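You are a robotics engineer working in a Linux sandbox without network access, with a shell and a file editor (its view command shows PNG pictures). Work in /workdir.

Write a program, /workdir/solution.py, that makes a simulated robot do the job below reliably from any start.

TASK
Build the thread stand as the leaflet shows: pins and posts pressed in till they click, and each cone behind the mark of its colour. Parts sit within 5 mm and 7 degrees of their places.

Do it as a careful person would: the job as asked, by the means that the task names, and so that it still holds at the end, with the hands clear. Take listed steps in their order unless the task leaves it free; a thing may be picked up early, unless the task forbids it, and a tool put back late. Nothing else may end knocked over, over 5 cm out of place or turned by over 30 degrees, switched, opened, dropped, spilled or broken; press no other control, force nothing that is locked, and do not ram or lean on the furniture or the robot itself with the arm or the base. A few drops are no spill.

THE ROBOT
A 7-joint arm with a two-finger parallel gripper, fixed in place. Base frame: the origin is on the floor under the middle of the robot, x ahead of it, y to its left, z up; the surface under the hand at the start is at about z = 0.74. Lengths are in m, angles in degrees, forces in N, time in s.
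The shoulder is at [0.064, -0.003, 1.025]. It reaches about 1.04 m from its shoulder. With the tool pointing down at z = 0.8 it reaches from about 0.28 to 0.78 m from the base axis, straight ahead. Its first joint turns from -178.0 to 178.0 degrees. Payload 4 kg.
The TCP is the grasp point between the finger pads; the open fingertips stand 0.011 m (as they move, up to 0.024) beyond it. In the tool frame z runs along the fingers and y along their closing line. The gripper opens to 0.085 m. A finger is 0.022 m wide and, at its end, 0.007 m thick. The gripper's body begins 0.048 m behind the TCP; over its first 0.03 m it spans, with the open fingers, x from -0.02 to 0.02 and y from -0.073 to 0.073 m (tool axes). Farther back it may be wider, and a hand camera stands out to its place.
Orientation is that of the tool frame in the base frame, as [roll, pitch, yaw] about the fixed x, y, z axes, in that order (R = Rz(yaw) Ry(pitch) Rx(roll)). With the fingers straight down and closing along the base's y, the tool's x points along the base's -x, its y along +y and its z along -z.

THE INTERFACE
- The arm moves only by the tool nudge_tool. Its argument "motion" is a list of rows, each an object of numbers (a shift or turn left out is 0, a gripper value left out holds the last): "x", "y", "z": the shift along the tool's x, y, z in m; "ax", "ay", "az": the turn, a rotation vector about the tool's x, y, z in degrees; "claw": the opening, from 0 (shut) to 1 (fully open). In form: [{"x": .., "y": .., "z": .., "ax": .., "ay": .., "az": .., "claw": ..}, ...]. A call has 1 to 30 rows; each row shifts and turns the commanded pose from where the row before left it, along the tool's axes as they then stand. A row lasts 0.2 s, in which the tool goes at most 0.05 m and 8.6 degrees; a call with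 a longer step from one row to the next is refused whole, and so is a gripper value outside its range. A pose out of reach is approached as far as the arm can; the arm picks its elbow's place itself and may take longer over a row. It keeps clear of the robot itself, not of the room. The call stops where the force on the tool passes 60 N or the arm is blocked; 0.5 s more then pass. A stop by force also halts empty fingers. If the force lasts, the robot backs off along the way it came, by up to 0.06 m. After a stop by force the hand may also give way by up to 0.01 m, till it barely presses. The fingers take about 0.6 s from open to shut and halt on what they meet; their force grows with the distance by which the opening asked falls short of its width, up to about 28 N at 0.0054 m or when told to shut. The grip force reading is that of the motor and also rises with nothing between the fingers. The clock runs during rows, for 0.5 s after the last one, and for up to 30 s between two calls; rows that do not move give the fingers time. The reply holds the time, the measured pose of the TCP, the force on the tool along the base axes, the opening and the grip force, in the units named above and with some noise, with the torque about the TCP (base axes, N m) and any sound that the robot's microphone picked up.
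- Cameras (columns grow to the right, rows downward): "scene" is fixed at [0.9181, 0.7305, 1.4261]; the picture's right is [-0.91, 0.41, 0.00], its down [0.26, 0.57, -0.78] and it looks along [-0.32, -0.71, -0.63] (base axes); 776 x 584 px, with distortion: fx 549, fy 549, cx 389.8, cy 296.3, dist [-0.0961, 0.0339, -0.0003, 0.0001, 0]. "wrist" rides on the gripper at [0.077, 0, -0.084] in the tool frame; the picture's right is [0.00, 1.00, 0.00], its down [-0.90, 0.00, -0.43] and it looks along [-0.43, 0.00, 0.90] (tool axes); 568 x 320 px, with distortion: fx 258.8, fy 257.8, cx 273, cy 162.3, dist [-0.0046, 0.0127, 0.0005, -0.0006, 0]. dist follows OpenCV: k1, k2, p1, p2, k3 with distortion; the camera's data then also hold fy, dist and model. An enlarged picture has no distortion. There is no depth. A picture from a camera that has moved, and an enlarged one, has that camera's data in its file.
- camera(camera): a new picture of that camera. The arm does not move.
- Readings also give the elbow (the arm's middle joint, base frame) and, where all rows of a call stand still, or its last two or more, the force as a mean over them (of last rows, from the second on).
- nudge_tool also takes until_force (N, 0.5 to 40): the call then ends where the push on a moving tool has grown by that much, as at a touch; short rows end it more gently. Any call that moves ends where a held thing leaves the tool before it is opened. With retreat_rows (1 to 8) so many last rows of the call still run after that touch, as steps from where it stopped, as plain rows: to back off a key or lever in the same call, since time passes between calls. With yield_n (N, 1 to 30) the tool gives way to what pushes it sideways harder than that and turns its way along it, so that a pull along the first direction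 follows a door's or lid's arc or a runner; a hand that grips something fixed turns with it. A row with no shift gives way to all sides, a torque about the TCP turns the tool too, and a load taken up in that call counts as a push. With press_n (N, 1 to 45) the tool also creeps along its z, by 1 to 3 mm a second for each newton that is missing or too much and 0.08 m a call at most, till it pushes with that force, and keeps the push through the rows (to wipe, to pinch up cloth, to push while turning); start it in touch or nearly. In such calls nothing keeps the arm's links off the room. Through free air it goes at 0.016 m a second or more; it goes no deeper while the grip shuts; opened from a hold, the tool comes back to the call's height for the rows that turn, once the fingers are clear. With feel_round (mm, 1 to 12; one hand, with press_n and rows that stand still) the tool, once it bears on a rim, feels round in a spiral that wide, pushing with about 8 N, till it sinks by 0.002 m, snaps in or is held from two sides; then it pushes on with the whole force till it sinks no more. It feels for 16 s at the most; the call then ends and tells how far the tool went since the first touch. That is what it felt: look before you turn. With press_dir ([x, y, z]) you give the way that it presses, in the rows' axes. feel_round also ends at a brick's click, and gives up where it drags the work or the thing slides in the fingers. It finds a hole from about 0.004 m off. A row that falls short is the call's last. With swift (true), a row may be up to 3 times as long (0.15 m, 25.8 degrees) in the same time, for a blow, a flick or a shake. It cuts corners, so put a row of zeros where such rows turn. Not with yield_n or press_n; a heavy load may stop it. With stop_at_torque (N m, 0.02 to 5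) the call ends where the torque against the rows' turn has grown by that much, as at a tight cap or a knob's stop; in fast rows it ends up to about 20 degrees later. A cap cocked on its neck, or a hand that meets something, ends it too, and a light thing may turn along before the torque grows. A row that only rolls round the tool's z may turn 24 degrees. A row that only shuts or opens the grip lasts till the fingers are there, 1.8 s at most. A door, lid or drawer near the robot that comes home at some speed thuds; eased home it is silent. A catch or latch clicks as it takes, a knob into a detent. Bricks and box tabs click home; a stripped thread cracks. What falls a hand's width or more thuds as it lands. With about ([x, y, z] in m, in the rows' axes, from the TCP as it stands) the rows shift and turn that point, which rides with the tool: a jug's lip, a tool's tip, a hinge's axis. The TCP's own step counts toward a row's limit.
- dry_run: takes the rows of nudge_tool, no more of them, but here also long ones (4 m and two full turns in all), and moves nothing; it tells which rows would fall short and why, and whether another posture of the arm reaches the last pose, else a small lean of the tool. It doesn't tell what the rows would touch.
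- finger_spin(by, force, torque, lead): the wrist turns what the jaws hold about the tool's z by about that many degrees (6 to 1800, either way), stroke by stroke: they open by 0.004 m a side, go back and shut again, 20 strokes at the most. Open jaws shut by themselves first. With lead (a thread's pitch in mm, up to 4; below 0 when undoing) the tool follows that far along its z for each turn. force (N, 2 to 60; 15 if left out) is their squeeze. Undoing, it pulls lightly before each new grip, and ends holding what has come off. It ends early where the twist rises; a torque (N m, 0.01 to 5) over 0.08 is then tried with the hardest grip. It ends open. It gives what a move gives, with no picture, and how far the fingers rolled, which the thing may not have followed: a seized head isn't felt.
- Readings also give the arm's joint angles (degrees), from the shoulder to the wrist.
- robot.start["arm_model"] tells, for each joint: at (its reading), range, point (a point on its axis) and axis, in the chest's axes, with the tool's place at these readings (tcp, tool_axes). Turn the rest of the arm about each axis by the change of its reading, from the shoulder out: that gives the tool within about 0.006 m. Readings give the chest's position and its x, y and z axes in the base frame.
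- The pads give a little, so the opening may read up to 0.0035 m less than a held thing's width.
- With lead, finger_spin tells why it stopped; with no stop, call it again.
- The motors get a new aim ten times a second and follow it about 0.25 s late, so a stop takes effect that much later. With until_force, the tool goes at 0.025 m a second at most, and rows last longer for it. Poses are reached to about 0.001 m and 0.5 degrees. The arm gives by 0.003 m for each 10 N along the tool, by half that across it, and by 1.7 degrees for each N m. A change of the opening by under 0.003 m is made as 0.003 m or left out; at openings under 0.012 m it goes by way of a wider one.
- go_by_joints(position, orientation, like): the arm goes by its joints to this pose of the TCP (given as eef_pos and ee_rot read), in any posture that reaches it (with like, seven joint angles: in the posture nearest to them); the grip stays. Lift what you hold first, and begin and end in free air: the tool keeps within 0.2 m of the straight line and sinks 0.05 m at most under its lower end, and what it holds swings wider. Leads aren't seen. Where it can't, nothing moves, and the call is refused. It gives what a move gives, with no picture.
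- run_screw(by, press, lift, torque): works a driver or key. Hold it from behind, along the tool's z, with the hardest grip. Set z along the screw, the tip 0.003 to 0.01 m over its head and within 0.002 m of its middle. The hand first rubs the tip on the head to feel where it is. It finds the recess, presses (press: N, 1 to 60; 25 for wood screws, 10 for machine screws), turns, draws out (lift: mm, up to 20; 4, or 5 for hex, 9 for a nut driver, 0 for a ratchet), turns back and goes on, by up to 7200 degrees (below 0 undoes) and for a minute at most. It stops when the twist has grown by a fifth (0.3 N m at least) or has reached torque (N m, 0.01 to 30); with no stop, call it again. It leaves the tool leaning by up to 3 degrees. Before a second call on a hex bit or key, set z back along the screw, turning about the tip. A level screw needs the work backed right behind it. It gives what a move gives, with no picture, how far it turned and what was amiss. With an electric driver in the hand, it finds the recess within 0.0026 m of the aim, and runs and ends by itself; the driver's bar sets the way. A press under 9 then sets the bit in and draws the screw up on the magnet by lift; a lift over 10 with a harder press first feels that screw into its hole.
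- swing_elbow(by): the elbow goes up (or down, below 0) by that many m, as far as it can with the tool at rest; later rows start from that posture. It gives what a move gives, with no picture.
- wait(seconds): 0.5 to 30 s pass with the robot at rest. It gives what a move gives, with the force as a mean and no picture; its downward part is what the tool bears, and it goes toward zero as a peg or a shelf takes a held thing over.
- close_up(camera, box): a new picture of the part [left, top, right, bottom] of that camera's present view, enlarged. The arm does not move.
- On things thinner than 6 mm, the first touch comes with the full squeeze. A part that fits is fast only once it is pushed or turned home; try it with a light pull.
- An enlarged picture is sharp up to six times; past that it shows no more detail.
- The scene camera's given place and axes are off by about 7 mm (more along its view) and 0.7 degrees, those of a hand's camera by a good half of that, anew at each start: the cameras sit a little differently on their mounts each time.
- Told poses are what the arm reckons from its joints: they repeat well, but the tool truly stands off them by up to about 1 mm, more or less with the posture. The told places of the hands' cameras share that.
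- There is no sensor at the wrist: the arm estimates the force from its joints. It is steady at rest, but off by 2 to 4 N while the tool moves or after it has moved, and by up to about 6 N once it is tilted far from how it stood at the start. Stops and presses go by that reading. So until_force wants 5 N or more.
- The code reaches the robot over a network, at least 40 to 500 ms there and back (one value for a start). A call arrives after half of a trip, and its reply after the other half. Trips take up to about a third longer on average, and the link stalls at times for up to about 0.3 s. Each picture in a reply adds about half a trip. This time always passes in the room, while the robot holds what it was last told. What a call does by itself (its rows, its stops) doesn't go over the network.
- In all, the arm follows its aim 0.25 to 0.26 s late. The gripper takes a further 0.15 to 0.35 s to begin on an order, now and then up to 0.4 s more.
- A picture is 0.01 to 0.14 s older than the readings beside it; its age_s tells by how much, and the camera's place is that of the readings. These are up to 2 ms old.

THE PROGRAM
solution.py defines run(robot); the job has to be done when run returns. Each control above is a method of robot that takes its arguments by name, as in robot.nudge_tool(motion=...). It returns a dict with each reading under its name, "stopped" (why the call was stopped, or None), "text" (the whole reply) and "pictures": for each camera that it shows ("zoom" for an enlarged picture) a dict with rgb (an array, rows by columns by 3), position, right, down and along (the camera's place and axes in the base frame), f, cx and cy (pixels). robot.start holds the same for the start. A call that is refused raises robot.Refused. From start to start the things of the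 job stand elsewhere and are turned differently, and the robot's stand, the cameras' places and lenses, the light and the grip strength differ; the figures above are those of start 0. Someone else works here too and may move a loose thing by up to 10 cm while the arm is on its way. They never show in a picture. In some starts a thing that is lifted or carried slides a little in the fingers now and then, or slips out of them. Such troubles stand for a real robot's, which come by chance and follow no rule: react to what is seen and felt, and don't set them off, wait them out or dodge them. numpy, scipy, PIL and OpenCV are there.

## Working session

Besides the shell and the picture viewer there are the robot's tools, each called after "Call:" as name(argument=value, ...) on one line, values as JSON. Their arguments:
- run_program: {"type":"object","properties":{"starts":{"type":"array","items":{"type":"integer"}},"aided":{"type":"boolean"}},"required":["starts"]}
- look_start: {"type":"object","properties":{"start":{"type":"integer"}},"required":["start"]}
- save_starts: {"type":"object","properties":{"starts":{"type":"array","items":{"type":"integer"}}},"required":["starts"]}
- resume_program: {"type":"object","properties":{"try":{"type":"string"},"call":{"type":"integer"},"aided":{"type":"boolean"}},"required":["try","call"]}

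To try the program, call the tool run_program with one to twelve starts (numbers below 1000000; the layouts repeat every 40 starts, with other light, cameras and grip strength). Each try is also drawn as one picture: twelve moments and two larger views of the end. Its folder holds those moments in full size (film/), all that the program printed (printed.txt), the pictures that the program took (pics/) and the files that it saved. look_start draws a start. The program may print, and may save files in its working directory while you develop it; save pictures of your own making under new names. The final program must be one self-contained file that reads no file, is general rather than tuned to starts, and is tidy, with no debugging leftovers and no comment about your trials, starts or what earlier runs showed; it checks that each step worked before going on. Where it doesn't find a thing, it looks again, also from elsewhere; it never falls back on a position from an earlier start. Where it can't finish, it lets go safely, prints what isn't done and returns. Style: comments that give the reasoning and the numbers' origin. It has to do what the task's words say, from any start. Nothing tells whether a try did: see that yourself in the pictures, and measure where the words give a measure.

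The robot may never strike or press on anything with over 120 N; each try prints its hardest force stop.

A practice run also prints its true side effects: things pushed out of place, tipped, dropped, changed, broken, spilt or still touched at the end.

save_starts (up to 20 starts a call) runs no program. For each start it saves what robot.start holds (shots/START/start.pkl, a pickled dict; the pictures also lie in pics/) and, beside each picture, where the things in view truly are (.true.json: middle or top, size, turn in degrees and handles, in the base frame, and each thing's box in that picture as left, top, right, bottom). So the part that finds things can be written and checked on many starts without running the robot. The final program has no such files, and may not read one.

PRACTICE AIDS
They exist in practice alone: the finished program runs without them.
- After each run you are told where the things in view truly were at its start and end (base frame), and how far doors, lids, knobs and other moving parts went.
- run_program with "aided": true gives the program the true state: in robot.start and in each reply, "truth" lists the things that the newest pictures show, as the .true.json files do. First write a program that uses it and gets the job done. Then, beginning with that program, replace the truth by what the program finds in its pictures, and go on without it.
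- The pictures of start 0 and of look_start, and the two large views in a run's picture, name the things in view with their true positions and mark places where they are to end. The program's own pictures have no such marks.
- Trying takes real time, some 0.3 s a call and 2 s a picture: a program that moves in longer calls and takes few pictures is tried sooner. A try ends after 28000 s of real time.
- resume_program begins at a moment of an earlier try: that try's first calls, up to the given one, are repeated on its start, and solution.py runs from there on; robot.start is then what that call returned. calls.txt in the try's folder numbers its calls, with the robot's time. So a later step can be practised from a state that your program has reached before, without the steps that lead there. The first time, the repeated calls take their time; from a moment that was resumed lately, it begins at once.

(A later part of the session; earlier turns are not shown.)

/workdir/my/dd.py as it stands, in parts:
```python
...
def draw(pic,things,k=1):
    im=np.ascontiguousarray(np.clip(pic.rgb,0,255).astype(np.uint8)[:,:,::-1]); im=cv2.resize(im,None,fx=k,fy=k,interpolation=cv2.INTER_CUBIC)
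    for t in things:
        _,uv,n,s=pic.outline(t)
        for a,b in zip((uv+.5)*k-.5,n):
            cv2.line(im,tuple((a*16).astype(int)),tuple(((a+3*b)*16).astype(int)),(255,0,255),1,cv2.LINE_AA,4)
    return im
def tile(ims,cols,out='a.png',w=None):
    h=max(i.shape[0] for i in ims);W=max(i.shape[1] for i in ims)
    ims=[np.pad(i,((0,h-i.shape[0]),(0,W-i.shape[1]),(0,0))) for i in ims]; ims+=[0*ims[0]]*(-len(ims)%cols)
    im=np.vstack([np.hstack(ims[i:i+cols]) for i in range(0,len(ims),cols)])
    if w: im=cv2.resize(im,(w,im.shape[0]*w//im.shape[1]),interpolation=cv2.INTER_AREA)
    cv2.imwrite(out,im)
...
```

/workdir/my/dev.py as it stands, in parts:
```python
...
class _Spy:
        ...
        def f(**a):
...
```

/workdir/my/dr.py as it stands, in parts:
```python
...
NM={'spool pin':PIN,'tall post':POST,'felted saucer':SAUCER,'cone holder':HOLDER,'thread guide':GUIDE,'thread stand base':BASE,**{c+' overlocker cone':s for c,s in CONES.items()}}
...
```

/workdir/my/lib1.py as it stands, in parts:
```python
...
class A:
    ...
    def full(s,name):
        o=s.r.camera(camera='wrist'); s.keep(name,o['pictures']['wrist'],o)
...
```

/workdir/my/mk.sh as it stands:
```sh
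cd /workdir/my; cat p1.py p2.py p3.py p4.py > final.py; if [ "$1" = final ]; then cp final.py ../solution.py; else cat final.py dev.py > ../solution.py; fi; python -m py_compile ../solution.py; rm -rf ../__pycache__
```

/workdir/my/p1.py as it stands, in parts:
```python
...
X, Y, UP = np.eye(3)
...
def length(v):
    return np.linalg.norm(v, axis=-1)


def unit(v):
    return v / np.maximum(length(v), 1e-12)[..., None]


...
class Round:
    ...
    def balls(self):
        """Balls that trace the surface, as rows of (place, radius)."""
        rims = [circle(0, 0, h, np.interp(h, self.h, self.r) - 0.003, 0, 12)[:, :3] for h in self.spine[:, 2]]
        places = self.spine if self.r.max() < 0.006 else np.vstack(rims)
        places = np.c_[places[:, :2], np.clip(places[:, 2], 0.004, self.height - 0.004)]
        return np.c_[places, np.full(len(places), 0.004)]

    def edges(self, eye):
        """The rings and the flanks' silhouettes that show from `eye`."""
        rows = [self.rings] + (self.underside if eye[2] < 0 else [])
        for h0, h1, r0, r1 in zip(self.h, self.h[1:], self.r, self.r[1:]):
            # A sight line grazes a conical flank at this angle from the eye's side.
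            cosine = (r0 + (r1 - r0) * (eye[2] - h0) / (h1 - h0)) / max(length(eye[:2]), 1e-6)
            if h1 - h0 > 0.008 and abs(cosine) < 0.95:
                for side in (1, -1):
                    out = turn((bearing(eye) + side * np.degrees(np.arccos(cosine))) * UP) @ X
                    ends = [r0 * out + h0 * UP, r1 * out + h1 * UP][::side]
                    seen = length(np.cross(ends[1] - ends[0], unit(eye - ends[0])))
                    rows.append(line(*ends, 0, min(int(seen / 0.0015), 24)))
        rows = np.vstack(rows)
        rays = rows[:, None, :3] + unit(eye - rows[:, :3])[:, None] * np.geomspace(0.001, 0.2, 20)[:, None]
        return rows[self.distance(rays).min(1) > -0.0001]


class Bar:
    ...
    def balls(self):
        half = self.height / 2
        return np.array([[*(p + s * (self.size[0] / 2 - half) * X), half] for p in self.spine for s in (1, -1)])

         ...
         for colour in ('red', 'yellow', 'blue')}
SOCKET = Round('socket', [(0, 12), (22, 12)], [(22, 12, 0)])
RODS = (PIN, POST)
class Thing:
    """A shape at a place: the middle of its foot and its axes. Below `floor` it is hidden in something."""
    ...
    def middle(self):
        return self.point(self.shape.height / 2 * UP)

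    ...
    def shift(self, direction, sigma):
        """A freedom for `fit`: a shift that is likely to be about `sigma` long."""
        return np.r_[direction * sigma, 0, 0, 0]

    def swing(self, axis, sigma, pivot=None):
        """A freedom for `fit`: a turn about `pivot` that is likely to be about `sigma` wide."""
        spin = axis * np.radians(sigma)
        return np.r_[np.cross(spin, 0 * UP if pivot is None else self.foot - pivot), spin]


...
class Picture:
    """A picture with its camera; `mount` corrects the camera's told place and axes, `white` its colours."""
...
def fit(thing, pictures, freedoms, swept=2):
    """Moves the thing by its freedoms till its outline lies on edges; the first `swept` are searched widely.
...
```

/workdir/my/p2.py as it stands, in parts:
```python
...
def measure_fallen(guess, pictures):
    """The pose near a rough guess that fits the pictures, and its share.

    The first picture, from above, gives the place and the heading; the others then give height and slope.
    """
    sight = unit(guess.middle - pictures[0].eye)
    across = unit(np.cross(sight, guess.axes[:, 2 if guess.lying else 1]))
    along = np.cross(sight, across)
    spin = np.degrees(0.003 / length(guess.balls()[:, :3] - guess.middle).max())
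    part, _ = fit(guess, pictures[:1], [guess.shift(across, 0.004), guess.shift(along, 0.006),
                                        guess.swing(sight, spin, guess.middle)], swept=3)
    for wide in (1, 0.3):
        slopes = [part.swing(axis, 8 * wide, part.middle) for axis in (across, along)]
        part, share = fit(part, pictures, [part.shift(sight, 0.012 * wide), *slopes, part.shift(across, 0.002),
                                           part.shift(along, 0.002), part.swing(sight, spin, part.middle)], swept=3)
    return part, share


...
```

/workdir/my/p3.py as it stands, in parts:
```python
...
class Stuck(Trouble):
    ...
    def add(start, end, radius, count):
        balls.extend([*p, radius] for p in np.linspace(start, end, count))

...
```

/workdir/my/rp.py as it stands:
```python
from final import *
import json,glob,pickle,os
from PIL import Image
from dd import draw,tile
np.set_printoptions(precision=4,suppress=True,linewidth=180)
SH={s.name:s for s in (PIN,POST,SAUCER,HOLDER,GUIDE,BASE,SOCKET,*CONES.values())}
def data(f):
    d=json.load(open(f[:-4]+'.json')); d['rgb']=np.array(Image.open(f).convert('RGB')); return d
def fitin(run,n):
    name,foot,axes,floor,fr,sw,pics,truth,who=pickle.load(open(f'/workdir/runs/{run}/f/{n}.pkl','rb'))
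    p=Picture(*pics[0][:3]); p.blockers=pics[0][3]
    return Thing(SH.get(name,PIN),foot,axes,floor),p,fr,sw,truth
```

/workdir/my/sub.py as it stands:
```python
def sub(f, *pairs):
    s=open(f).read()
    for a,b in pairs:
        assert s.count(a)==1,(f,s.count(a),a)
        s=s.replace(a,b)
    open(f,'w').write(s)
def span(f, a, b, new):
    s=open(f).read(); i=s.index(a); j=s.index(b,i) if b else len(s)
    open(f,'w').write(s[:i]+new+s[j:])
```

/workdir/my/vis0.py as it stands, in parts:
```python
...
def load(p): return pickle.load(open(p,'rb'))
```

```bash
cd /workdir; cat > my/lg2.sh <<'E'
# recovery view of a log: lg2.sh RUNDIR [from] [count]
grep -a 'INJECTED\|left the\|examine\|!!\|put_down\|XX\|Error\| take .*\(False\|t0 -\)\|look_for' /workdir/runs/$1*/log.txt | sed 's/INJECTED: the held thing left the tool/DROP/; s/cpu.*//; s/  */ /g' | cut -c1-${4:-135} | tail -n +${2:-1} | head -${3:-40}
E
sh my/lg2.sh 021_start136 1 34; echo; sh my/lg2.sh 021_start137 1 16; echo; sh my/lg2.sh 021_start138 1 5
```

```text
 36 c18 f5 examine_socket socket q 0.49 [ 0.6854 -0.3036 0.748 ] d [-2.1 0.3 0. ] lean 0.0 
 36 c19 f6 examine_socket socket q 0.81 [ 0.5894 -0.3046 0.748 ] d [-0.6 -0.8 0. ] lean 0.0 
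 36 c20 f9 examine_socket socket q 0.09 [ 0.5247 -0.3159 0.748 ] d [-3.8 -0.1 0. ] lean 0.0 
 36 c21 f10 examine_socket socket q 0.12 [ 0.5246 -0.284 0.748 ] d [-0.9 0.3 0. ] lean 0.0 
 36 c22 f11 examine_socket socket q 0.08 [ 0.5248 -0.2108 0.748 ] d [-3.7 -0. 0. ] lean 0.0 
 46 c25 f12 examine_socket socket q 0.79 [0.7485 0.1878 0.748 ] d [-0.3 -6.8 0. ] lean 0.0 
 46 c26 f15 examine_socket socket q 0.66 [0.6589 0.1878 0.748 ] d [ 0.1 -5.3 0. ] lean 0.0 
 46 c27 f18 examine_socket socket q 0.81 [0.5693 0.1878 0.748 ] d [ 0.6 -5.4 0. ] lean 0.0 
 140 c83 . DROP [0.7488, 0.1871, 0.9434] F [3.5, 1.9, 0.4] w 0.0
 140 c83 !! insert it slipped out of the fingers [0.7488 0.1871 0.9434] [1.8, 55.3, -39.9, 48.3, 36.5, 70.3, -16.4]
 146 c88 f36 examine_socket socket q 0.76 [0.7488 0.1876 0.748 ] d [ 0.3 -0.2 0. ] lean 0.0 
 146 c89 f39 examine_socket socket q 0.47 [0.6572 0.195 0.748 ] d [-1.7 7.2 0. ] lean 0.0 
 146 c89 look_for pin [0.7492 0.1874 0.8105] 
 284 c174 . DROP [0.6549, -0.2227, 0.8965] F [1.7, -1.2, -1.1] w 0.0
 284 c174 !! insert it slipped out of the fingers [ 0.6549 -0.2227 0.8965] [-40.4, 38.8, -28.6, 94.4, 36.7, 23.8, -23.2]
 291 c180 f68 examine_socket socket q 0.49 [ 0.6857 -0.3034 0.748 ] d [-2.4 0.4 0. ] lean 0.0 
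 291 c181 f69 examine_socket socket q 0.09 [ 0.5251 -0.3159 0.748 ] d [-4. -0. 0.] lean 0.0 
 291 c182 f70 examine_socket socket q 0.09 [ 0.5249 -0.2841 0.748 ] d [-1.2 0.2 0. ] lean 0.0 
 291 c183 f71 examine_socket socket q 0.08 [ 0.525 -0.2116 0.748 ] d [-1.2 -0.8 0. ] lean 0.0 
 304 c189 e72 examine saucer True 0.79 3 [ 0.6597 -0.2255 0.7537] lean 0 err [-0.3 1.5 0.7] tilt 0
 304 c189 look_for saucer [ 0.6597 -0.2255 0.7537] 
 363 c221 . DROP [0.6109, -0.1466, 0.8844] F [2.7, -0.7, -0.3] w 0.0
 363 c221 !! insert it slipped out of the fingers [ 0.6109 -0.1466 0.8844] [-48.0, 37.6, -40.8, 107.0, 47.5, 18.3, -21.7]
 370 c226 f83 examine_socket socket q 0.54 [ 0.6858 -0.3036 0.748 ] d [-2.5 -0.2 0. ] lean 0.0 
 370 c227 f84 examine_socket socket q 0.03 [ 0.5254 -0.3155 0.748 ] d [-6.8 -0.1 0. ] lean 0.0 
 370 c228 f85 examine_socket socket q 0.15 [ 0.5252 -0.2837 0.748 ] d [-4.1 0.2 0. ] lean 0.0 
 370 c229 f86 examine_socket socket q 0.03 [ 0.5267 -0.2104 0.748 ] d [-4. 0.1 0. ] lean 0.0 
 370 c230 f87 examine_socket socket q 0.17 [ 0.7292 -0.3085 0.748 ] d [0.5 2.4 0. ] lean 0.0 
 384 c236 e88 examine saucer True 0.86 3 [ 0.6026 -0.167 0.751 ] lean 11 err [-0.4 1. 1. ] tilt 11
 384 c236 look_for saucer [ 0.6026 -0.167 0.751 ] 
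 398 c243 !! take the fingers did not close on it [ 0.5976 -0.1627 0.7811] [17.9, 49.8, 42.0, 117.9, 51.1, -19.8, -62.5]
 405 c248 f92 examine_socket socket q 0.53 [ 0.6856 -0.3032 0.748 ] d [-1.9 0.7 0. ] lean 0.0 
 405 c249 f93 examine_socket socket q 0.03 [ 0.5252 -0.3143 0.748 ] d [-7.7 0. 0. ] lean 0.0 
 405 c250 f94 examine_socket socket q 0.12 [ 0.5251 -0.2837 0.748 ] d [-6.3 0.7 0. ] lean 0.0 

 35 c18 f5 examine_socket socket q 0.46 [ 0.6856 -0.3051 0.748 ] d [-1.5 -0.6 0. ] lean 0.0 
 35 c19 f6 examine_socket socket q 0.72 [ 0.5894 -0.3052 0.748 ] d [-1.7 -0.7 0. ] lean 0.0 
 43 c22 f9 examine_socket socket q 0.76 [0.6595 0.1864 0.748 ] d [-1.2 -5.5 0. ] lean 0.0 
 43 c23 f12 examine_socket socket q 0.88 [0.7493 0.1862 0.748 ] d [-1.4 -4.2 0. ] lean 0.0 
 43 c24 f15 examine_socket socket q 0.83 [0.5698 0.1865 0.748 ] d [-1. -3.9 0. ] lean 0.0 
 132 c79 . DROP [0.7495, 0.1869, 1.0052] F [1.3, 1.0, 1.7] w 0.0
 132 c79 !! insert it slipped out of the fingers [0.7495 0.1869 1.0052] [4.3, 53.6, -38.5, 38.4, 33.3, 79.5, -12.2]
 138 c84 f33 examine_socket socket q 0.14 [0.787 0.2314 0.748 ] d [1.9 0.3 0. ] lean 0.0 
 138 c85 f34 examine_socket socket q 0.92 [0.6593 0.1864 0.748 ] d [-0.3 -0. 0. ] lean 0.0 
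 138 c86 f37 examine_socket socket q 0.88 [0.7488 0.1861 0.748 ] d [-0.5 -0.1 0. ] lean 0.0 
 138 c86 look_for pin [0.7489 0.186 0.8105] 
 276 c179 . DROP [0.6505, -0.167, 0.931] F [0.8, 2.3, 1.2] w 0.0
 276 c179 !! insert it slipped out of the fingers [ 0.6505 -0.167 0.931 ] [-41.6, 35.5, -37.5, 96.5, 41.6, 28.6, -28.5]
 282 c184 f67 examine_socket socket q 0.43 [ 0.6857 -0.3051 0.748 ] d [-1.4 0.5 0. ] lean 0.0 
 292 c190 e68 examine saucer True 0.90 3 [ 0.658 -0.2091 0.7535] lean 0 err [ 0. -1.1 0.5] tilt 0
 292 c190 look_for saucer [ 0.658 -0.2091 0.7535] 

 35 c18 f5 examine_socket socket q 0.46 [ 0.6864 -0.3047 0.748 ] d [-1.4 0.4 0. ] lean 0.0 
 35 c19 f6 examine_socket socket q 0.72 [ 0.5902 -0.3059 0.748 ] d [-0.1 -0.8 0. ] lean 0.0 
 35 c20 f9 examine_socket socket q 0.19 [ 0.5257 -0.2027 0.748 ] d [-7.6 6.4 0. ] lean 0.0 
 35 c21 f10 examine_socket socket q 0.14 [ 0.7887 -0.3418 0.748 ] d [-1.1 -6.7 0. ] lean 0.0 
 44 c24 f11 examine_socket socket q 0.79 [0.7498 0.1875 0.748 ] d [-0.5 -3.5 0. ] lean 0.0 
```

```bash
cd /workdir; sed -i "s/\\\\|examine\\\\|/\\\\| examine \\\\|/" my/lg2.sh; for d in runs/019* runs/020* runs/021*; do echo -n "$(basename $d | cut -c1-3,10-) $(grep -a 'examine_socket' $d/log.txt | grep -a '\[ 0.6[89]' | head -1 | sed 's/.* q //; s/0.748.*//') ; "; done; echo; grep -a -m2 ' survey ' runs/021_start136/log.txt | cut -c1-330;  sh my/lg2.sh 021_start136 13 40 | grep -v 'look_for\|DROP'
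```

```text
019103 0.45 [ 0.6866 -0.3037   ; 019110 0.82 [ 0.6879 -0.3051   ; 019112 0.82 [ 0.6891 -0.3049   ; 019113 0.87 [ 0.6894 -0.3058   ; 019114 0.44 [ 0.6857 -0.3049   ; 019115 0.41 [ 0.6854 -0.3051   ; 019116 0.42 [ 0.6842 -0.3028   ; 019117 0.54 [ 0.6854 -0.3034   ; 019118 0.81 [ 0.689  -0.3052   ; 019119 0.50 [ 0.6869 -0.3039   ; 019120 0.51 [ 0.6852 -0.3041   ; 019121 0.57 [ 0.6862 -0.3044   ; 020130 0.79 [ 0.6894 -0.3054   ; 020131 0.54 [ 0.6861 -0.3045   ; 020132 0.50 [ 0.6858 -0.305    ; 020133 0.51 [ 0.6857 -0.3046   ; 020134 0.55 [ 0.6849 -0.3028   ; 020135 0.82 [ 0.6887 -0.3049   ; 021136 0.49 [ 0.6854 -0.3036   ; 021137 0.46 [ 0.6856 -0.3051   ; 021138 0.46 [ 0.6864 -0.3047   ; 
   36 c22 survey (0.55, -0.28) gui(660,-364) sau(570,-224) sau(749,-224) sau(659,-224) soc(589,-305) pos(589,-305) cpu 2.2
   46 c27 survey (0.55, 0.28) gui(660,-364) sau(570,-224) sau(749,-224) sau(659,-224) soc(589,-305) pos(589,-305) red(659,327) yel(570,327) blu(749,327) hol(659,247) hol(569,247) hol(748,247) soc(748,188) pin(748,188) soc(659,188) pin(659,188) soc(569,188) pin(569,188) cpu 1.1
 421 c259 e97 examine saucer True 0.72 3 [ 0.5955 -0.1061 0.7457] lean 1 err [-0.5 0.9 0.7] tilt 0
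 509 c311 !! insert it slipped out of the fingers [0.6563 0.2457 0.909 ] [5.2, 37.7, -23.6, 91.9, 23.8, 24.1, -9.8]
 528 c324 e121 examine holder True 0.89 3 [0.6623 0.2449 0.7685] lean 0 err [-0.7 0.9 0.5] tilt 0
 586 c357 !! insert it slipped out of the fingers [0.7454 0.2448 0.9494] [4.9, 44.9, -24.1, 69.2, 17.6, 39.2, 1.3]
 605 c370 e138 examine holder True 0.90 3 [0.7458 0.2281 0.7683] lean 0 err [-1.2 1.1 0.3] tilt 0
 665 c399 !! insert it slipped out of the fingers [0.6524 0.1371 0.9976] [5.6, 27.2, -9.4, 86.0, 3.7, 42.3, 1.4]
 685 c410 e151 examine red cone True 0.83 0.22 3 [0.6499 0.2795 0.7702] lean 94 err [-1.1 0.5 -0.8] tilt 94
 706 c421 take False yaw -85 t0 -90 w 0.0424 [31.6, 62.0, 9.5, 47.8, -5.0, 72.2, -110.5] 
 722 c428 put_down (array([ 0.5787, -0.0086, 0.7663]), 90, -45, [-2.7, 33.9, -4.7, 85.2, 3.0, 61.4, -47.4]) 
 734 c436 take False yaw -43 t0 -54 w 0.0432 [49.0, 48.2, 42.2, 118.8, 37.0, 5.6, -102.2] 
 741 c439 !! put_down it slipped out of the fingers [0.5647 0.006 0.8893] [30.8, 30.3, 19.7, 109.0, 33.5, 32.0, -73.9]
 761 c449 e162 examine red cone True 0.76 0.24 0.19 3 [0.5574 0.0419 0.7621] lean 94 err [-0.6 0.9 -0.9] tilt 94
 777 c457 take False yaw -37 t0 -90 w 0.0424 [13.6, 39.5, 8.8, 100.6, -4.5, 37.4, -40.8] 
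 789 c462 put_down (array([ 0.5791, -0.0079, 0.7663]), 90, -45, [7.0, 33.3, 10.4, 86.3, -6.1, 60.8, -40.4]) 
 802 c470 take False yaw -46 t0 -53 w 0.0437 [50.9, 49.5, 45.0, 118.2, 14.4, 6.6, -82.1] 
 820 c477 put_down (array([ 0.5791, -0.0084, 0.7951]), 0, 60, [19.7, 64.8, 6.0, 44.9, 31.1, 109.8, 45.0]) 
 952 c549 !! insert it slipped out of the fingers [0.648 0.0364 1.122 ] [8.2, 23.8, 4.9, 65.6, 1.3, 70.9, -10.4]
 972 c564 e211 examine post False 0.32 0.35 3 [0.6396 0.1139 0.7646] lean 93 err [ -0.4 -17.1 13.6] tilt 87
 977 c566 e212 examine post False 0.38 0.32 1 [ 0.6803 -0.3568 0.7653] lean 96 err [ -9.7 -51.8 -98.7] tilt 0
 982 c568 e213 examine post False 0.24 0.32 1 [0.639 0.0241 0.7586] lean 93 err [ -1. -106.9 7.6] tilt 87
 1000 c579 e221 examine post False 0.39 3 [0.6382 0.1336 0.7526] lean 90 err [-1.8 2.6 1.6] tilt 87
 1011 c585 e222 examine post False 0.33 3 [0.6391 0.0225 0.7649] lean 95 err [ -0.9 -108.5 13.9] tilt 87
 1016 c587 e223 examine post False 0.24 0.24 1 [0.6429 0.2154 0.7602] lean 89 err [ 2.9 84.4 9.2] tilt 87
 1031 c596 e232 examine post False 0.17 0.22 1 [ 0.6286 -0.2337 0.7593] lean 91 err [ -61.4 71.3 -104.7] tilt 0
 1069 c623 !! take it is no longer where it was [ 0.6892 -0.3037 1.0105] [139.8, -44.3, 149.1, 55.7, 26.7, 65.5, -16.4]
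 1083 c634 e264 examine post False 0.19 0.19 1 [ 0.6283 -0.2341 0.7592] lean 91 err [ -61.7 70.9 -104.8] tilt 0
 1144 c677 e299 examine post False 0.30 0.28 1 [ 0.679 -0.3475 0.7561] lean 101 err [ 39. -478.5 5.1] tilt 87
 1147 c679 e300 examine post False 0.16 0.17 1 [ 0.5473 -0.3575 0.7585] lean 90 err [ -92.7 -488.5 7.5] tilt 87
```

```bash
cd /workdir/my; python - <<'E'
import cv2
from dd import tile
tile([cv2.imread(f'/workdir/runs/{r}/f/{n}.jpg') for r,n in [('021_start136',5),('021_start137',5),('021_start138',5),('021_start138',6)]],2,'a.png',w=900)
E
```

```text
(no output)
```

View /workdir/my/a.png

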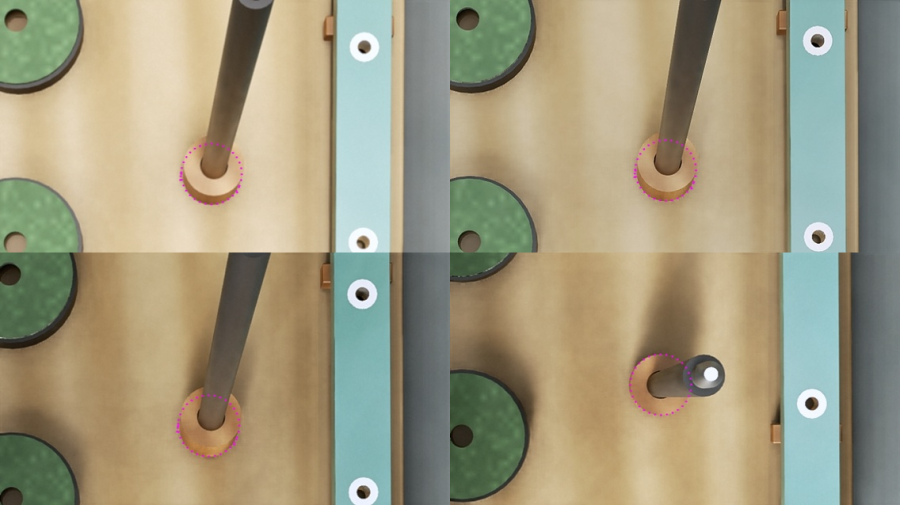

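```bash
cd /workdir/my; sed -i "s/SOCKET = Round('socket', \[(0, 12), (22, 12)\], \[(22, 12, 0)\])/SOCKET = Round('socket', [(0, 12), (22, 12)], [(22, 12, 0), (0, 12, 0)])/" p1.py; sh mk.sh; cat > d4.py <<'E'
from rp import *
import re
S=np.array([[.69,-.305],[.59,-.305],[.57,.187],[.66,.187],[.75,.187]])
good=[];bad=[]
for d in sorted(glob.glob('/workdir/runs/019*')+glob.glob('/workdir/runs/02[01]*')):
    for l in open(d+'/log.txt').readlines()[:150]:
        m=re.search(r' f(\d+) (examine_socket|measure_loose) socket q (\S+)',l)
        if not m: continue
        t,p,fr,sw,tr=fitin(os.path.basename(d),m[1]); s,q=fit(t,[p],fr,sw)
        rods=[np.array(k['centre'][:2]) for k in tr if k['name'] in('spool pin','tall post') and k['tilt']<2]
        if not rods: continue
        e=min(length(r-s.foot[:2]) for r in rods); e0=min(length(r-t.foot[:2]) for r in rods)
        if e0<.012: good.append((q,e*1e3,float(m[3])))
        elif length(S-t.foot[:2]).min()>.02: bad.append(q)
g=np.array(good); print(len(g),np.percentile(g[:,0],[0,2,10,50]),np.percentile(g[:,1],[50,90,98,100]),np.percentile(g[:,2],[0,2,10,50]),np.sort(bad)[-5:]); print(g[np.argsort(g[:,0])[:6]])
E
python d4.py; cat >> rp.py <<'E'
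def exin(run,n):
    name,gs,pics,truth=pickle.load(open(glob.glob(f'/workdir/runs/{run}*/f/e{n}.pkl')[0],'rb')); P=[]
    for d in pics:
        p=Picture(*d[:3]); p.blockers=d[3]; P.append(p)
    return [Thing(SH[name],*g) for g in gs],P,truth
E
sh lg2.sh 021_start137 7 12; cat > d5.py <<'E'
from rp import *
import sys
ims=[]
for r,n in [a.split(':') for a in sys.argv[1:]]:
    G,P,tr=exin(r,n); t,q=max((measure_fallen(g,P) for g in G),key=lambda r:r[1]); print(n,q,t.middle,t.lean)
    ims+=([draw(p,[t]) for p in P]+[0*draw(P[0],[])]*2)[:3]
tile(ims,3,'a.png',w=1400)
E
python d5.py 021_start136:211 021_start136:221
```

```text
231 [0.5227 0.5907 0.6552 0.7414] [0.8938 1.6946 2.4478 3.2861] [0.41  0.456 0.57  0.78 ] [0.2951 0.3065 0.3684 0.6327 0.7857]
[[0.5227 1.3374 0.5   ]
 [0.5349 1.1103 0.59  ]
 [0.5625 1.56   0.72  ]
 [0.5778 0.227  0.67  ]
 [0.5862 1.3433 0.76  ]
 [0.5938 1.2913 0.77  ]]
 292 c190 look_for saucer [ 0.658 -0.2091 0.7535] 
 349 c222 . DROP [0.5769, -0.2045, 0.8279] F [1.4, 1.7, 0.0] w 0.0
 349 c222 !! insert it slipped out of the fingers [ 0.5769 -0.2045 0.8279] [-20.5, 35.3, 1.3, 114.7, 45.5, -0.4, -46.2]
 366 c234 e80 examine saucer True 0.88 3 [ 0.5699 -0.2237 0.7533] lean 0 err [-0.1 -0.7 0.3] tilt 0
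 366 c234 look_for saucer [ 0.5699 -0.2237 0.7533] 
 456 c287 . DROP [0.651, 0.0374, 0.9372] F [1.4, 0.8, 1.2] w 0.0
 456 c287 !! insert it slipped out of the fingers [0.651 0.0374 0.9372] [-23.5, 32.9, -39.4, 100.4, 45.9, 28.7, -36.0]
 476 c300 e101 examine holder False 0.48 0.21 0.20 3 [0.6068 0.0873 0.7542] lean 101 err [-0.2 0.3 -0.8] tilt 98
 490 c306 e102 examine holder False 0.33 3 [0.6656 0.0302 0.7602] lean 79 err [-18.4 -36.8 -32.8] tilt 0
 493 c308 e103 examine holder False 0.26 0.07 0.27 0.11 0.15 0.07 0.37 0.10 0.20 0.31 1 [0.7159 0.0625 0.7624] lean 90 err [ 31.9 -4.5 
 497 c310 e104 examine holder False 0.39 0.31 1 [0.6831 0.1249 0.7831] lean 1 err [-0.9 57.9 -9.9] tilt 0
 498 c312 e105 examine holder False 0.12 0.13 1 [0.6484 0.1439 0.7676] lean 157 err [41.4 56.9 12.6] tilt 98
211 0.34513274336283184 [0.6396 0.1139 0.7646] 93.00191053175462
221 0.38631346578366443 [0.6382 0.1336 0.7526] 89.95198883297063
```

View /workdir/my/a.png

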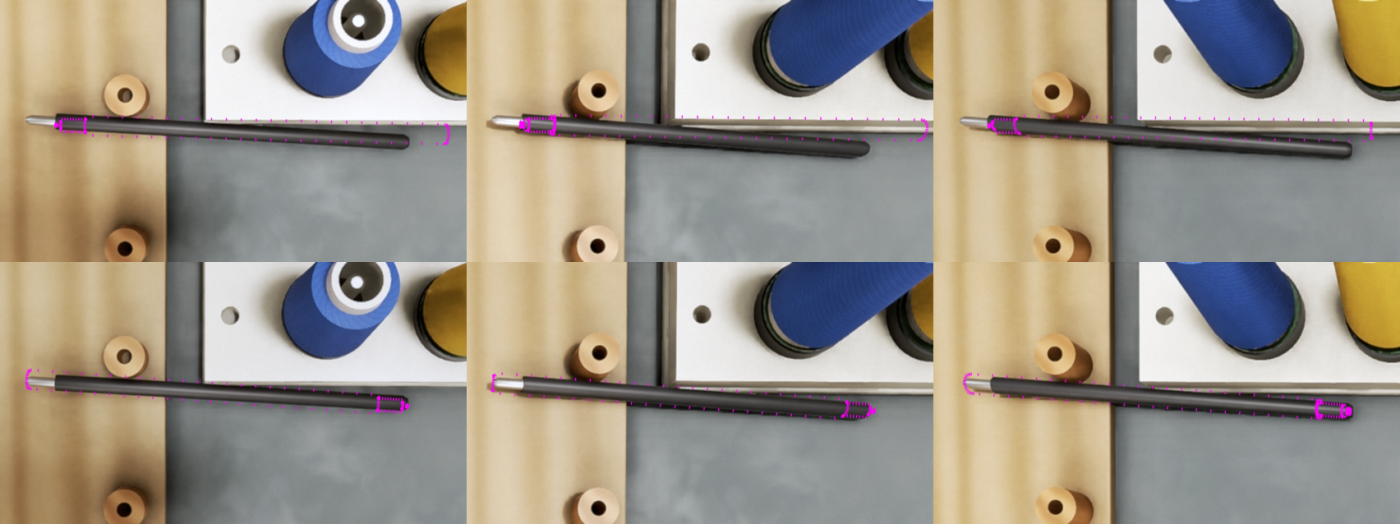

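```bash
cd /workdir/my; python - <<'E'
from sub import *
sub('p1.py',
("""        rows = [self.rings] + (self.underside if eye[2] < 0 else [])
""","""        rows = np.vstack([self.rings] + (self.underside if eye[2] < 0 else []))
        side_on = abs(unit(eye - self.height / 2 * UP)[2]) < 0.5
        if side_on:     # rings are then mere lines, and the holes in its ends don't show
            rim = length(rows[:, :2]) > 0.6 * np.interp(rows[:, 2], self.h, self.r)
            rows = rows[rim][::2 if self.r.max() > 0.006 else 4] * [1, 1, 1, 1, 1, 1, 0]
        rows = [rows]
"""),
("min(int(seen / 0.0015), 24)))","min(int(seen / 0.0015), 48 if side_on else 24)))"))
sub('p2.py',
("""    spin = np.degrees(0.003 / length(guess.balls()[:, :3] - guess.middle).max())
    part, _ = fit(guess, pictures[:1], [guess.shift(across, 0.004), guess.shift(along, 0.006),
                                        guess.swing(sight, spin, guess.middle)], swept=3)
""","""    half = length(guess.balls()[:, :3] - guess.middle).max()
    spin = np.degrees(0.004 / half)
    part, _ = fit(guess, pictures[:1], [guess.shift(across, 0.003), guess.swing(sight, spin, guess.middle),
                                        guess.shift(along, 0.004)], swept=2 if half > 0.1 else 3)
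    along = part.axes[:, 2] if part.lying else along
    part, _ = fit(part, pictures[:1], [part.shift(along, 0.1 * half), part.shift(across, 0.001)], swept=1)
"""))
E
sh mk.sh; cat > d6.py <<'E'
from rp import *
from dr import NM
import sys,re
# refit all logged examinations
for run in sys.argv[1:]:
  for d in sorted(glob.glob(f'/workdir/runs/{run}*')):
    seen=set(); out=[]
    for n in sorted(int(f.split('/e')[-1][:-4]) for f in glob.glob(d+'/f/e*.pkl')):
        G,P,tr=exin(os.path.basename(d),n); key=(G[0].shape.name,*np.round(G[0].middle[:2]/.012))
        if key in seen: continue
        seen.add(key)
        R=sorted((measure_fallen(g,P) for g in G),key=lambda r:-r[1]); t,q=R[0]
        T=[k for k in tr if NM.get(k['name']) is t.shape]
        k=min(T,key=lambda k:length(t.middle-k['centre'])) if T else None
        e=(t.middle-k['centre'])*1e3 if k else np.full(3,999)
        q2=next((r[1] for r in R if r[0].axes[:,2]@t.axes[:,2]<.9),0)
        out.append('%d %s/%d %.2f'%(n,t.shape.name[:3],len(P),q)+('(%.2f) *e%.0f,%.0f,%.0f l%.0f/%d'%(q2,*e,t.lean,k['tilt']) if length(e[:2])<30 else ''))
    print(os.path.basename(d),'; '.join(out))
E
python d6.py 021; python d5.py 021_start136:211 021_start137:101
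```

```text
021_start136 72 sau/3 0.78(0.00) *e-0,2,1 l0/0; 88 sau/3 0.86(0.00) *e-0,1,1 l11/11; 97 sau/3 0.73(0.00) *e-1,1,1 l1/0; 121 hol/3 0.89(0.00) *e-1,1,0 l0/0; 138 hol/3 0.90(0.00) *e-1,1,0 l0/0; 151 red/3 0.48(0.39) *e-1,4,-2 l95/94; 162 red/3 0.83(0.32) *e-1,1,-1 l94/94; 211 pos/3 0.56(0.55) *e-1,2,-10 l92/87; 212 pos/1 0.41; 213 pos/1 0.55; 223 pos/1 0.46; 232 pos/1 0.33; 264 pos/1 0.28; 299 pos/1 0.40; 300 pos/1 0.31; 301 pos/1 0.31; 310 pos/1 0.56; 353 pos/3 0.38; 354 pos/1 0.45; 433 pos/1 0.37; 443 pos/3 0.53(0.51) *e-1,3,-9 l94/87; 498 pos/3 0.37; 499 pos/1 0.46; 500 pos/1 0.23; 638 pos/1 0.43; 640 pos/1 0.25; 725 gui/3 0.84(0.00) *e0,1,0 l2/0; 737 gui/1 0.15; 739 gui/1 0.15; 740 gui/1 0.20(0.00) *e-23,-8,-138 l4/80; 748 gui/1 0.21(0.00) *e-23,-7,-129 l10/80; 749 gui/1 0.17
021_start137 68 sau/3 0.90(0.00) *e0,-1,0 l0/0; 80 sau/3 0.88(0.00) *e-0,-1,0 l0/0; 101 hol/3 0.79(0.34) *e-1,-1,1 l98/98; 102 hol/3 0.18; 103 hol/1 0.53; 104 hol/1 0.39; 105 hol/1 0.22; 106 hol/3 0.28; 107 hol/3 0.26; 108 hol/1 0.41; 109 hol/3 0.17; 110 hol/3 0.17; 111 hol/1 0.16; 112 hol/1 0.16; 113 hol/3 0.71(0.31) *e-1,-1,-0 l98/98; 116 hol/1 0.16; 117 hol/1 0.30; 118 hol/1 0.16(0.14) *e8,-20,5 l180/98; 127 hol/1 0.20(0.16) *e0,-30,-30 l163/0; 128 hol/3 0.30; 129 hol/1 0.19; 134 hol/1 0.36; 136 hol/1 0.17; 137 hol/1 0.00; 140 hol/3 0.24; 142 hol/1 0.15(0.12) *e8,18,7 l164/98; 143 hol/1 0.17; 147 hol/1 0.13; 148 hol/1 0.17; 152 hol/3 0.25; 154 hol/1 0.19; 158 hol/1 0.48; 166 hol/1 0.18; 167 hol/1 0.12; 170 hol/1 0.27; 173 hol/1 0.25; 176 hol/3 0.38; 190 hol/1 0.17; 198 hol/3 0.62(0.29) *e-1,-1,1 l98/98; 202 hol/1 0.23; 206 hol/3 0.33; 215 hol/1 0.29; 220 hol/1 0.22; 221 hol/1 0.16; 224 hol/1 0.36; 236 hol/3 0.45(0.43) *e-25,-9,-47 l96/0; 242 hol/3 0.36; 251 hol/1 0.14; 257 hol/1 0.23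; 268 red/3 0.89(0.48) *e-0,-0,-1 l94/94; 290 pos/3 0.62(0.54) *e-0,-1,-11 l92/93; 291 pos/3 0.36; 292 pos/3 0.58; 307 pos/1 0.45; 321 pos/1 0.39; 351 pos/1 0.42; 352 pos/1 0.29; 371 pos/1 0.25; 482 pos/3 0.42; 523 pos/3 0.56(0.55) *e-0,1,-12 l87/93; 524 pos/1 0.48; 560 pos/3 0.43; 621 pos/3 0.44; 622 pos/1 0.51; 705 pos/3 0.42; 706 pos/1 0.33; 839 gui/3 0.93(0.00) *e0,-0,0 l2/180; 852 gui/1 0.18; 853 gui/1 0.07; 854 gui/1 0.12; 855 gui/1 0.17; 856 gui/1 0.12; 857 gui/1 0.09; 860 gui/1 0.17; 861 gui/1 0.27; 866 gui/1 0.07; 878 gui/1 0.12; 881 gui/1 0.07
021_start138 50 pin/3 0.51(0.45) *e-0,-3,-7 l94/90; 51 pin/3 0.47; 52 pin/1 0.33; 55 pin/3 0.57(0.56) *e0,-1,-5 l88/90
211 0.56 [0.6391 0.133  0.741 ] 91.51621140999693
101 0.7862318840579711 [0.6064 0.0864 0.7556] 97.83645775536048
```

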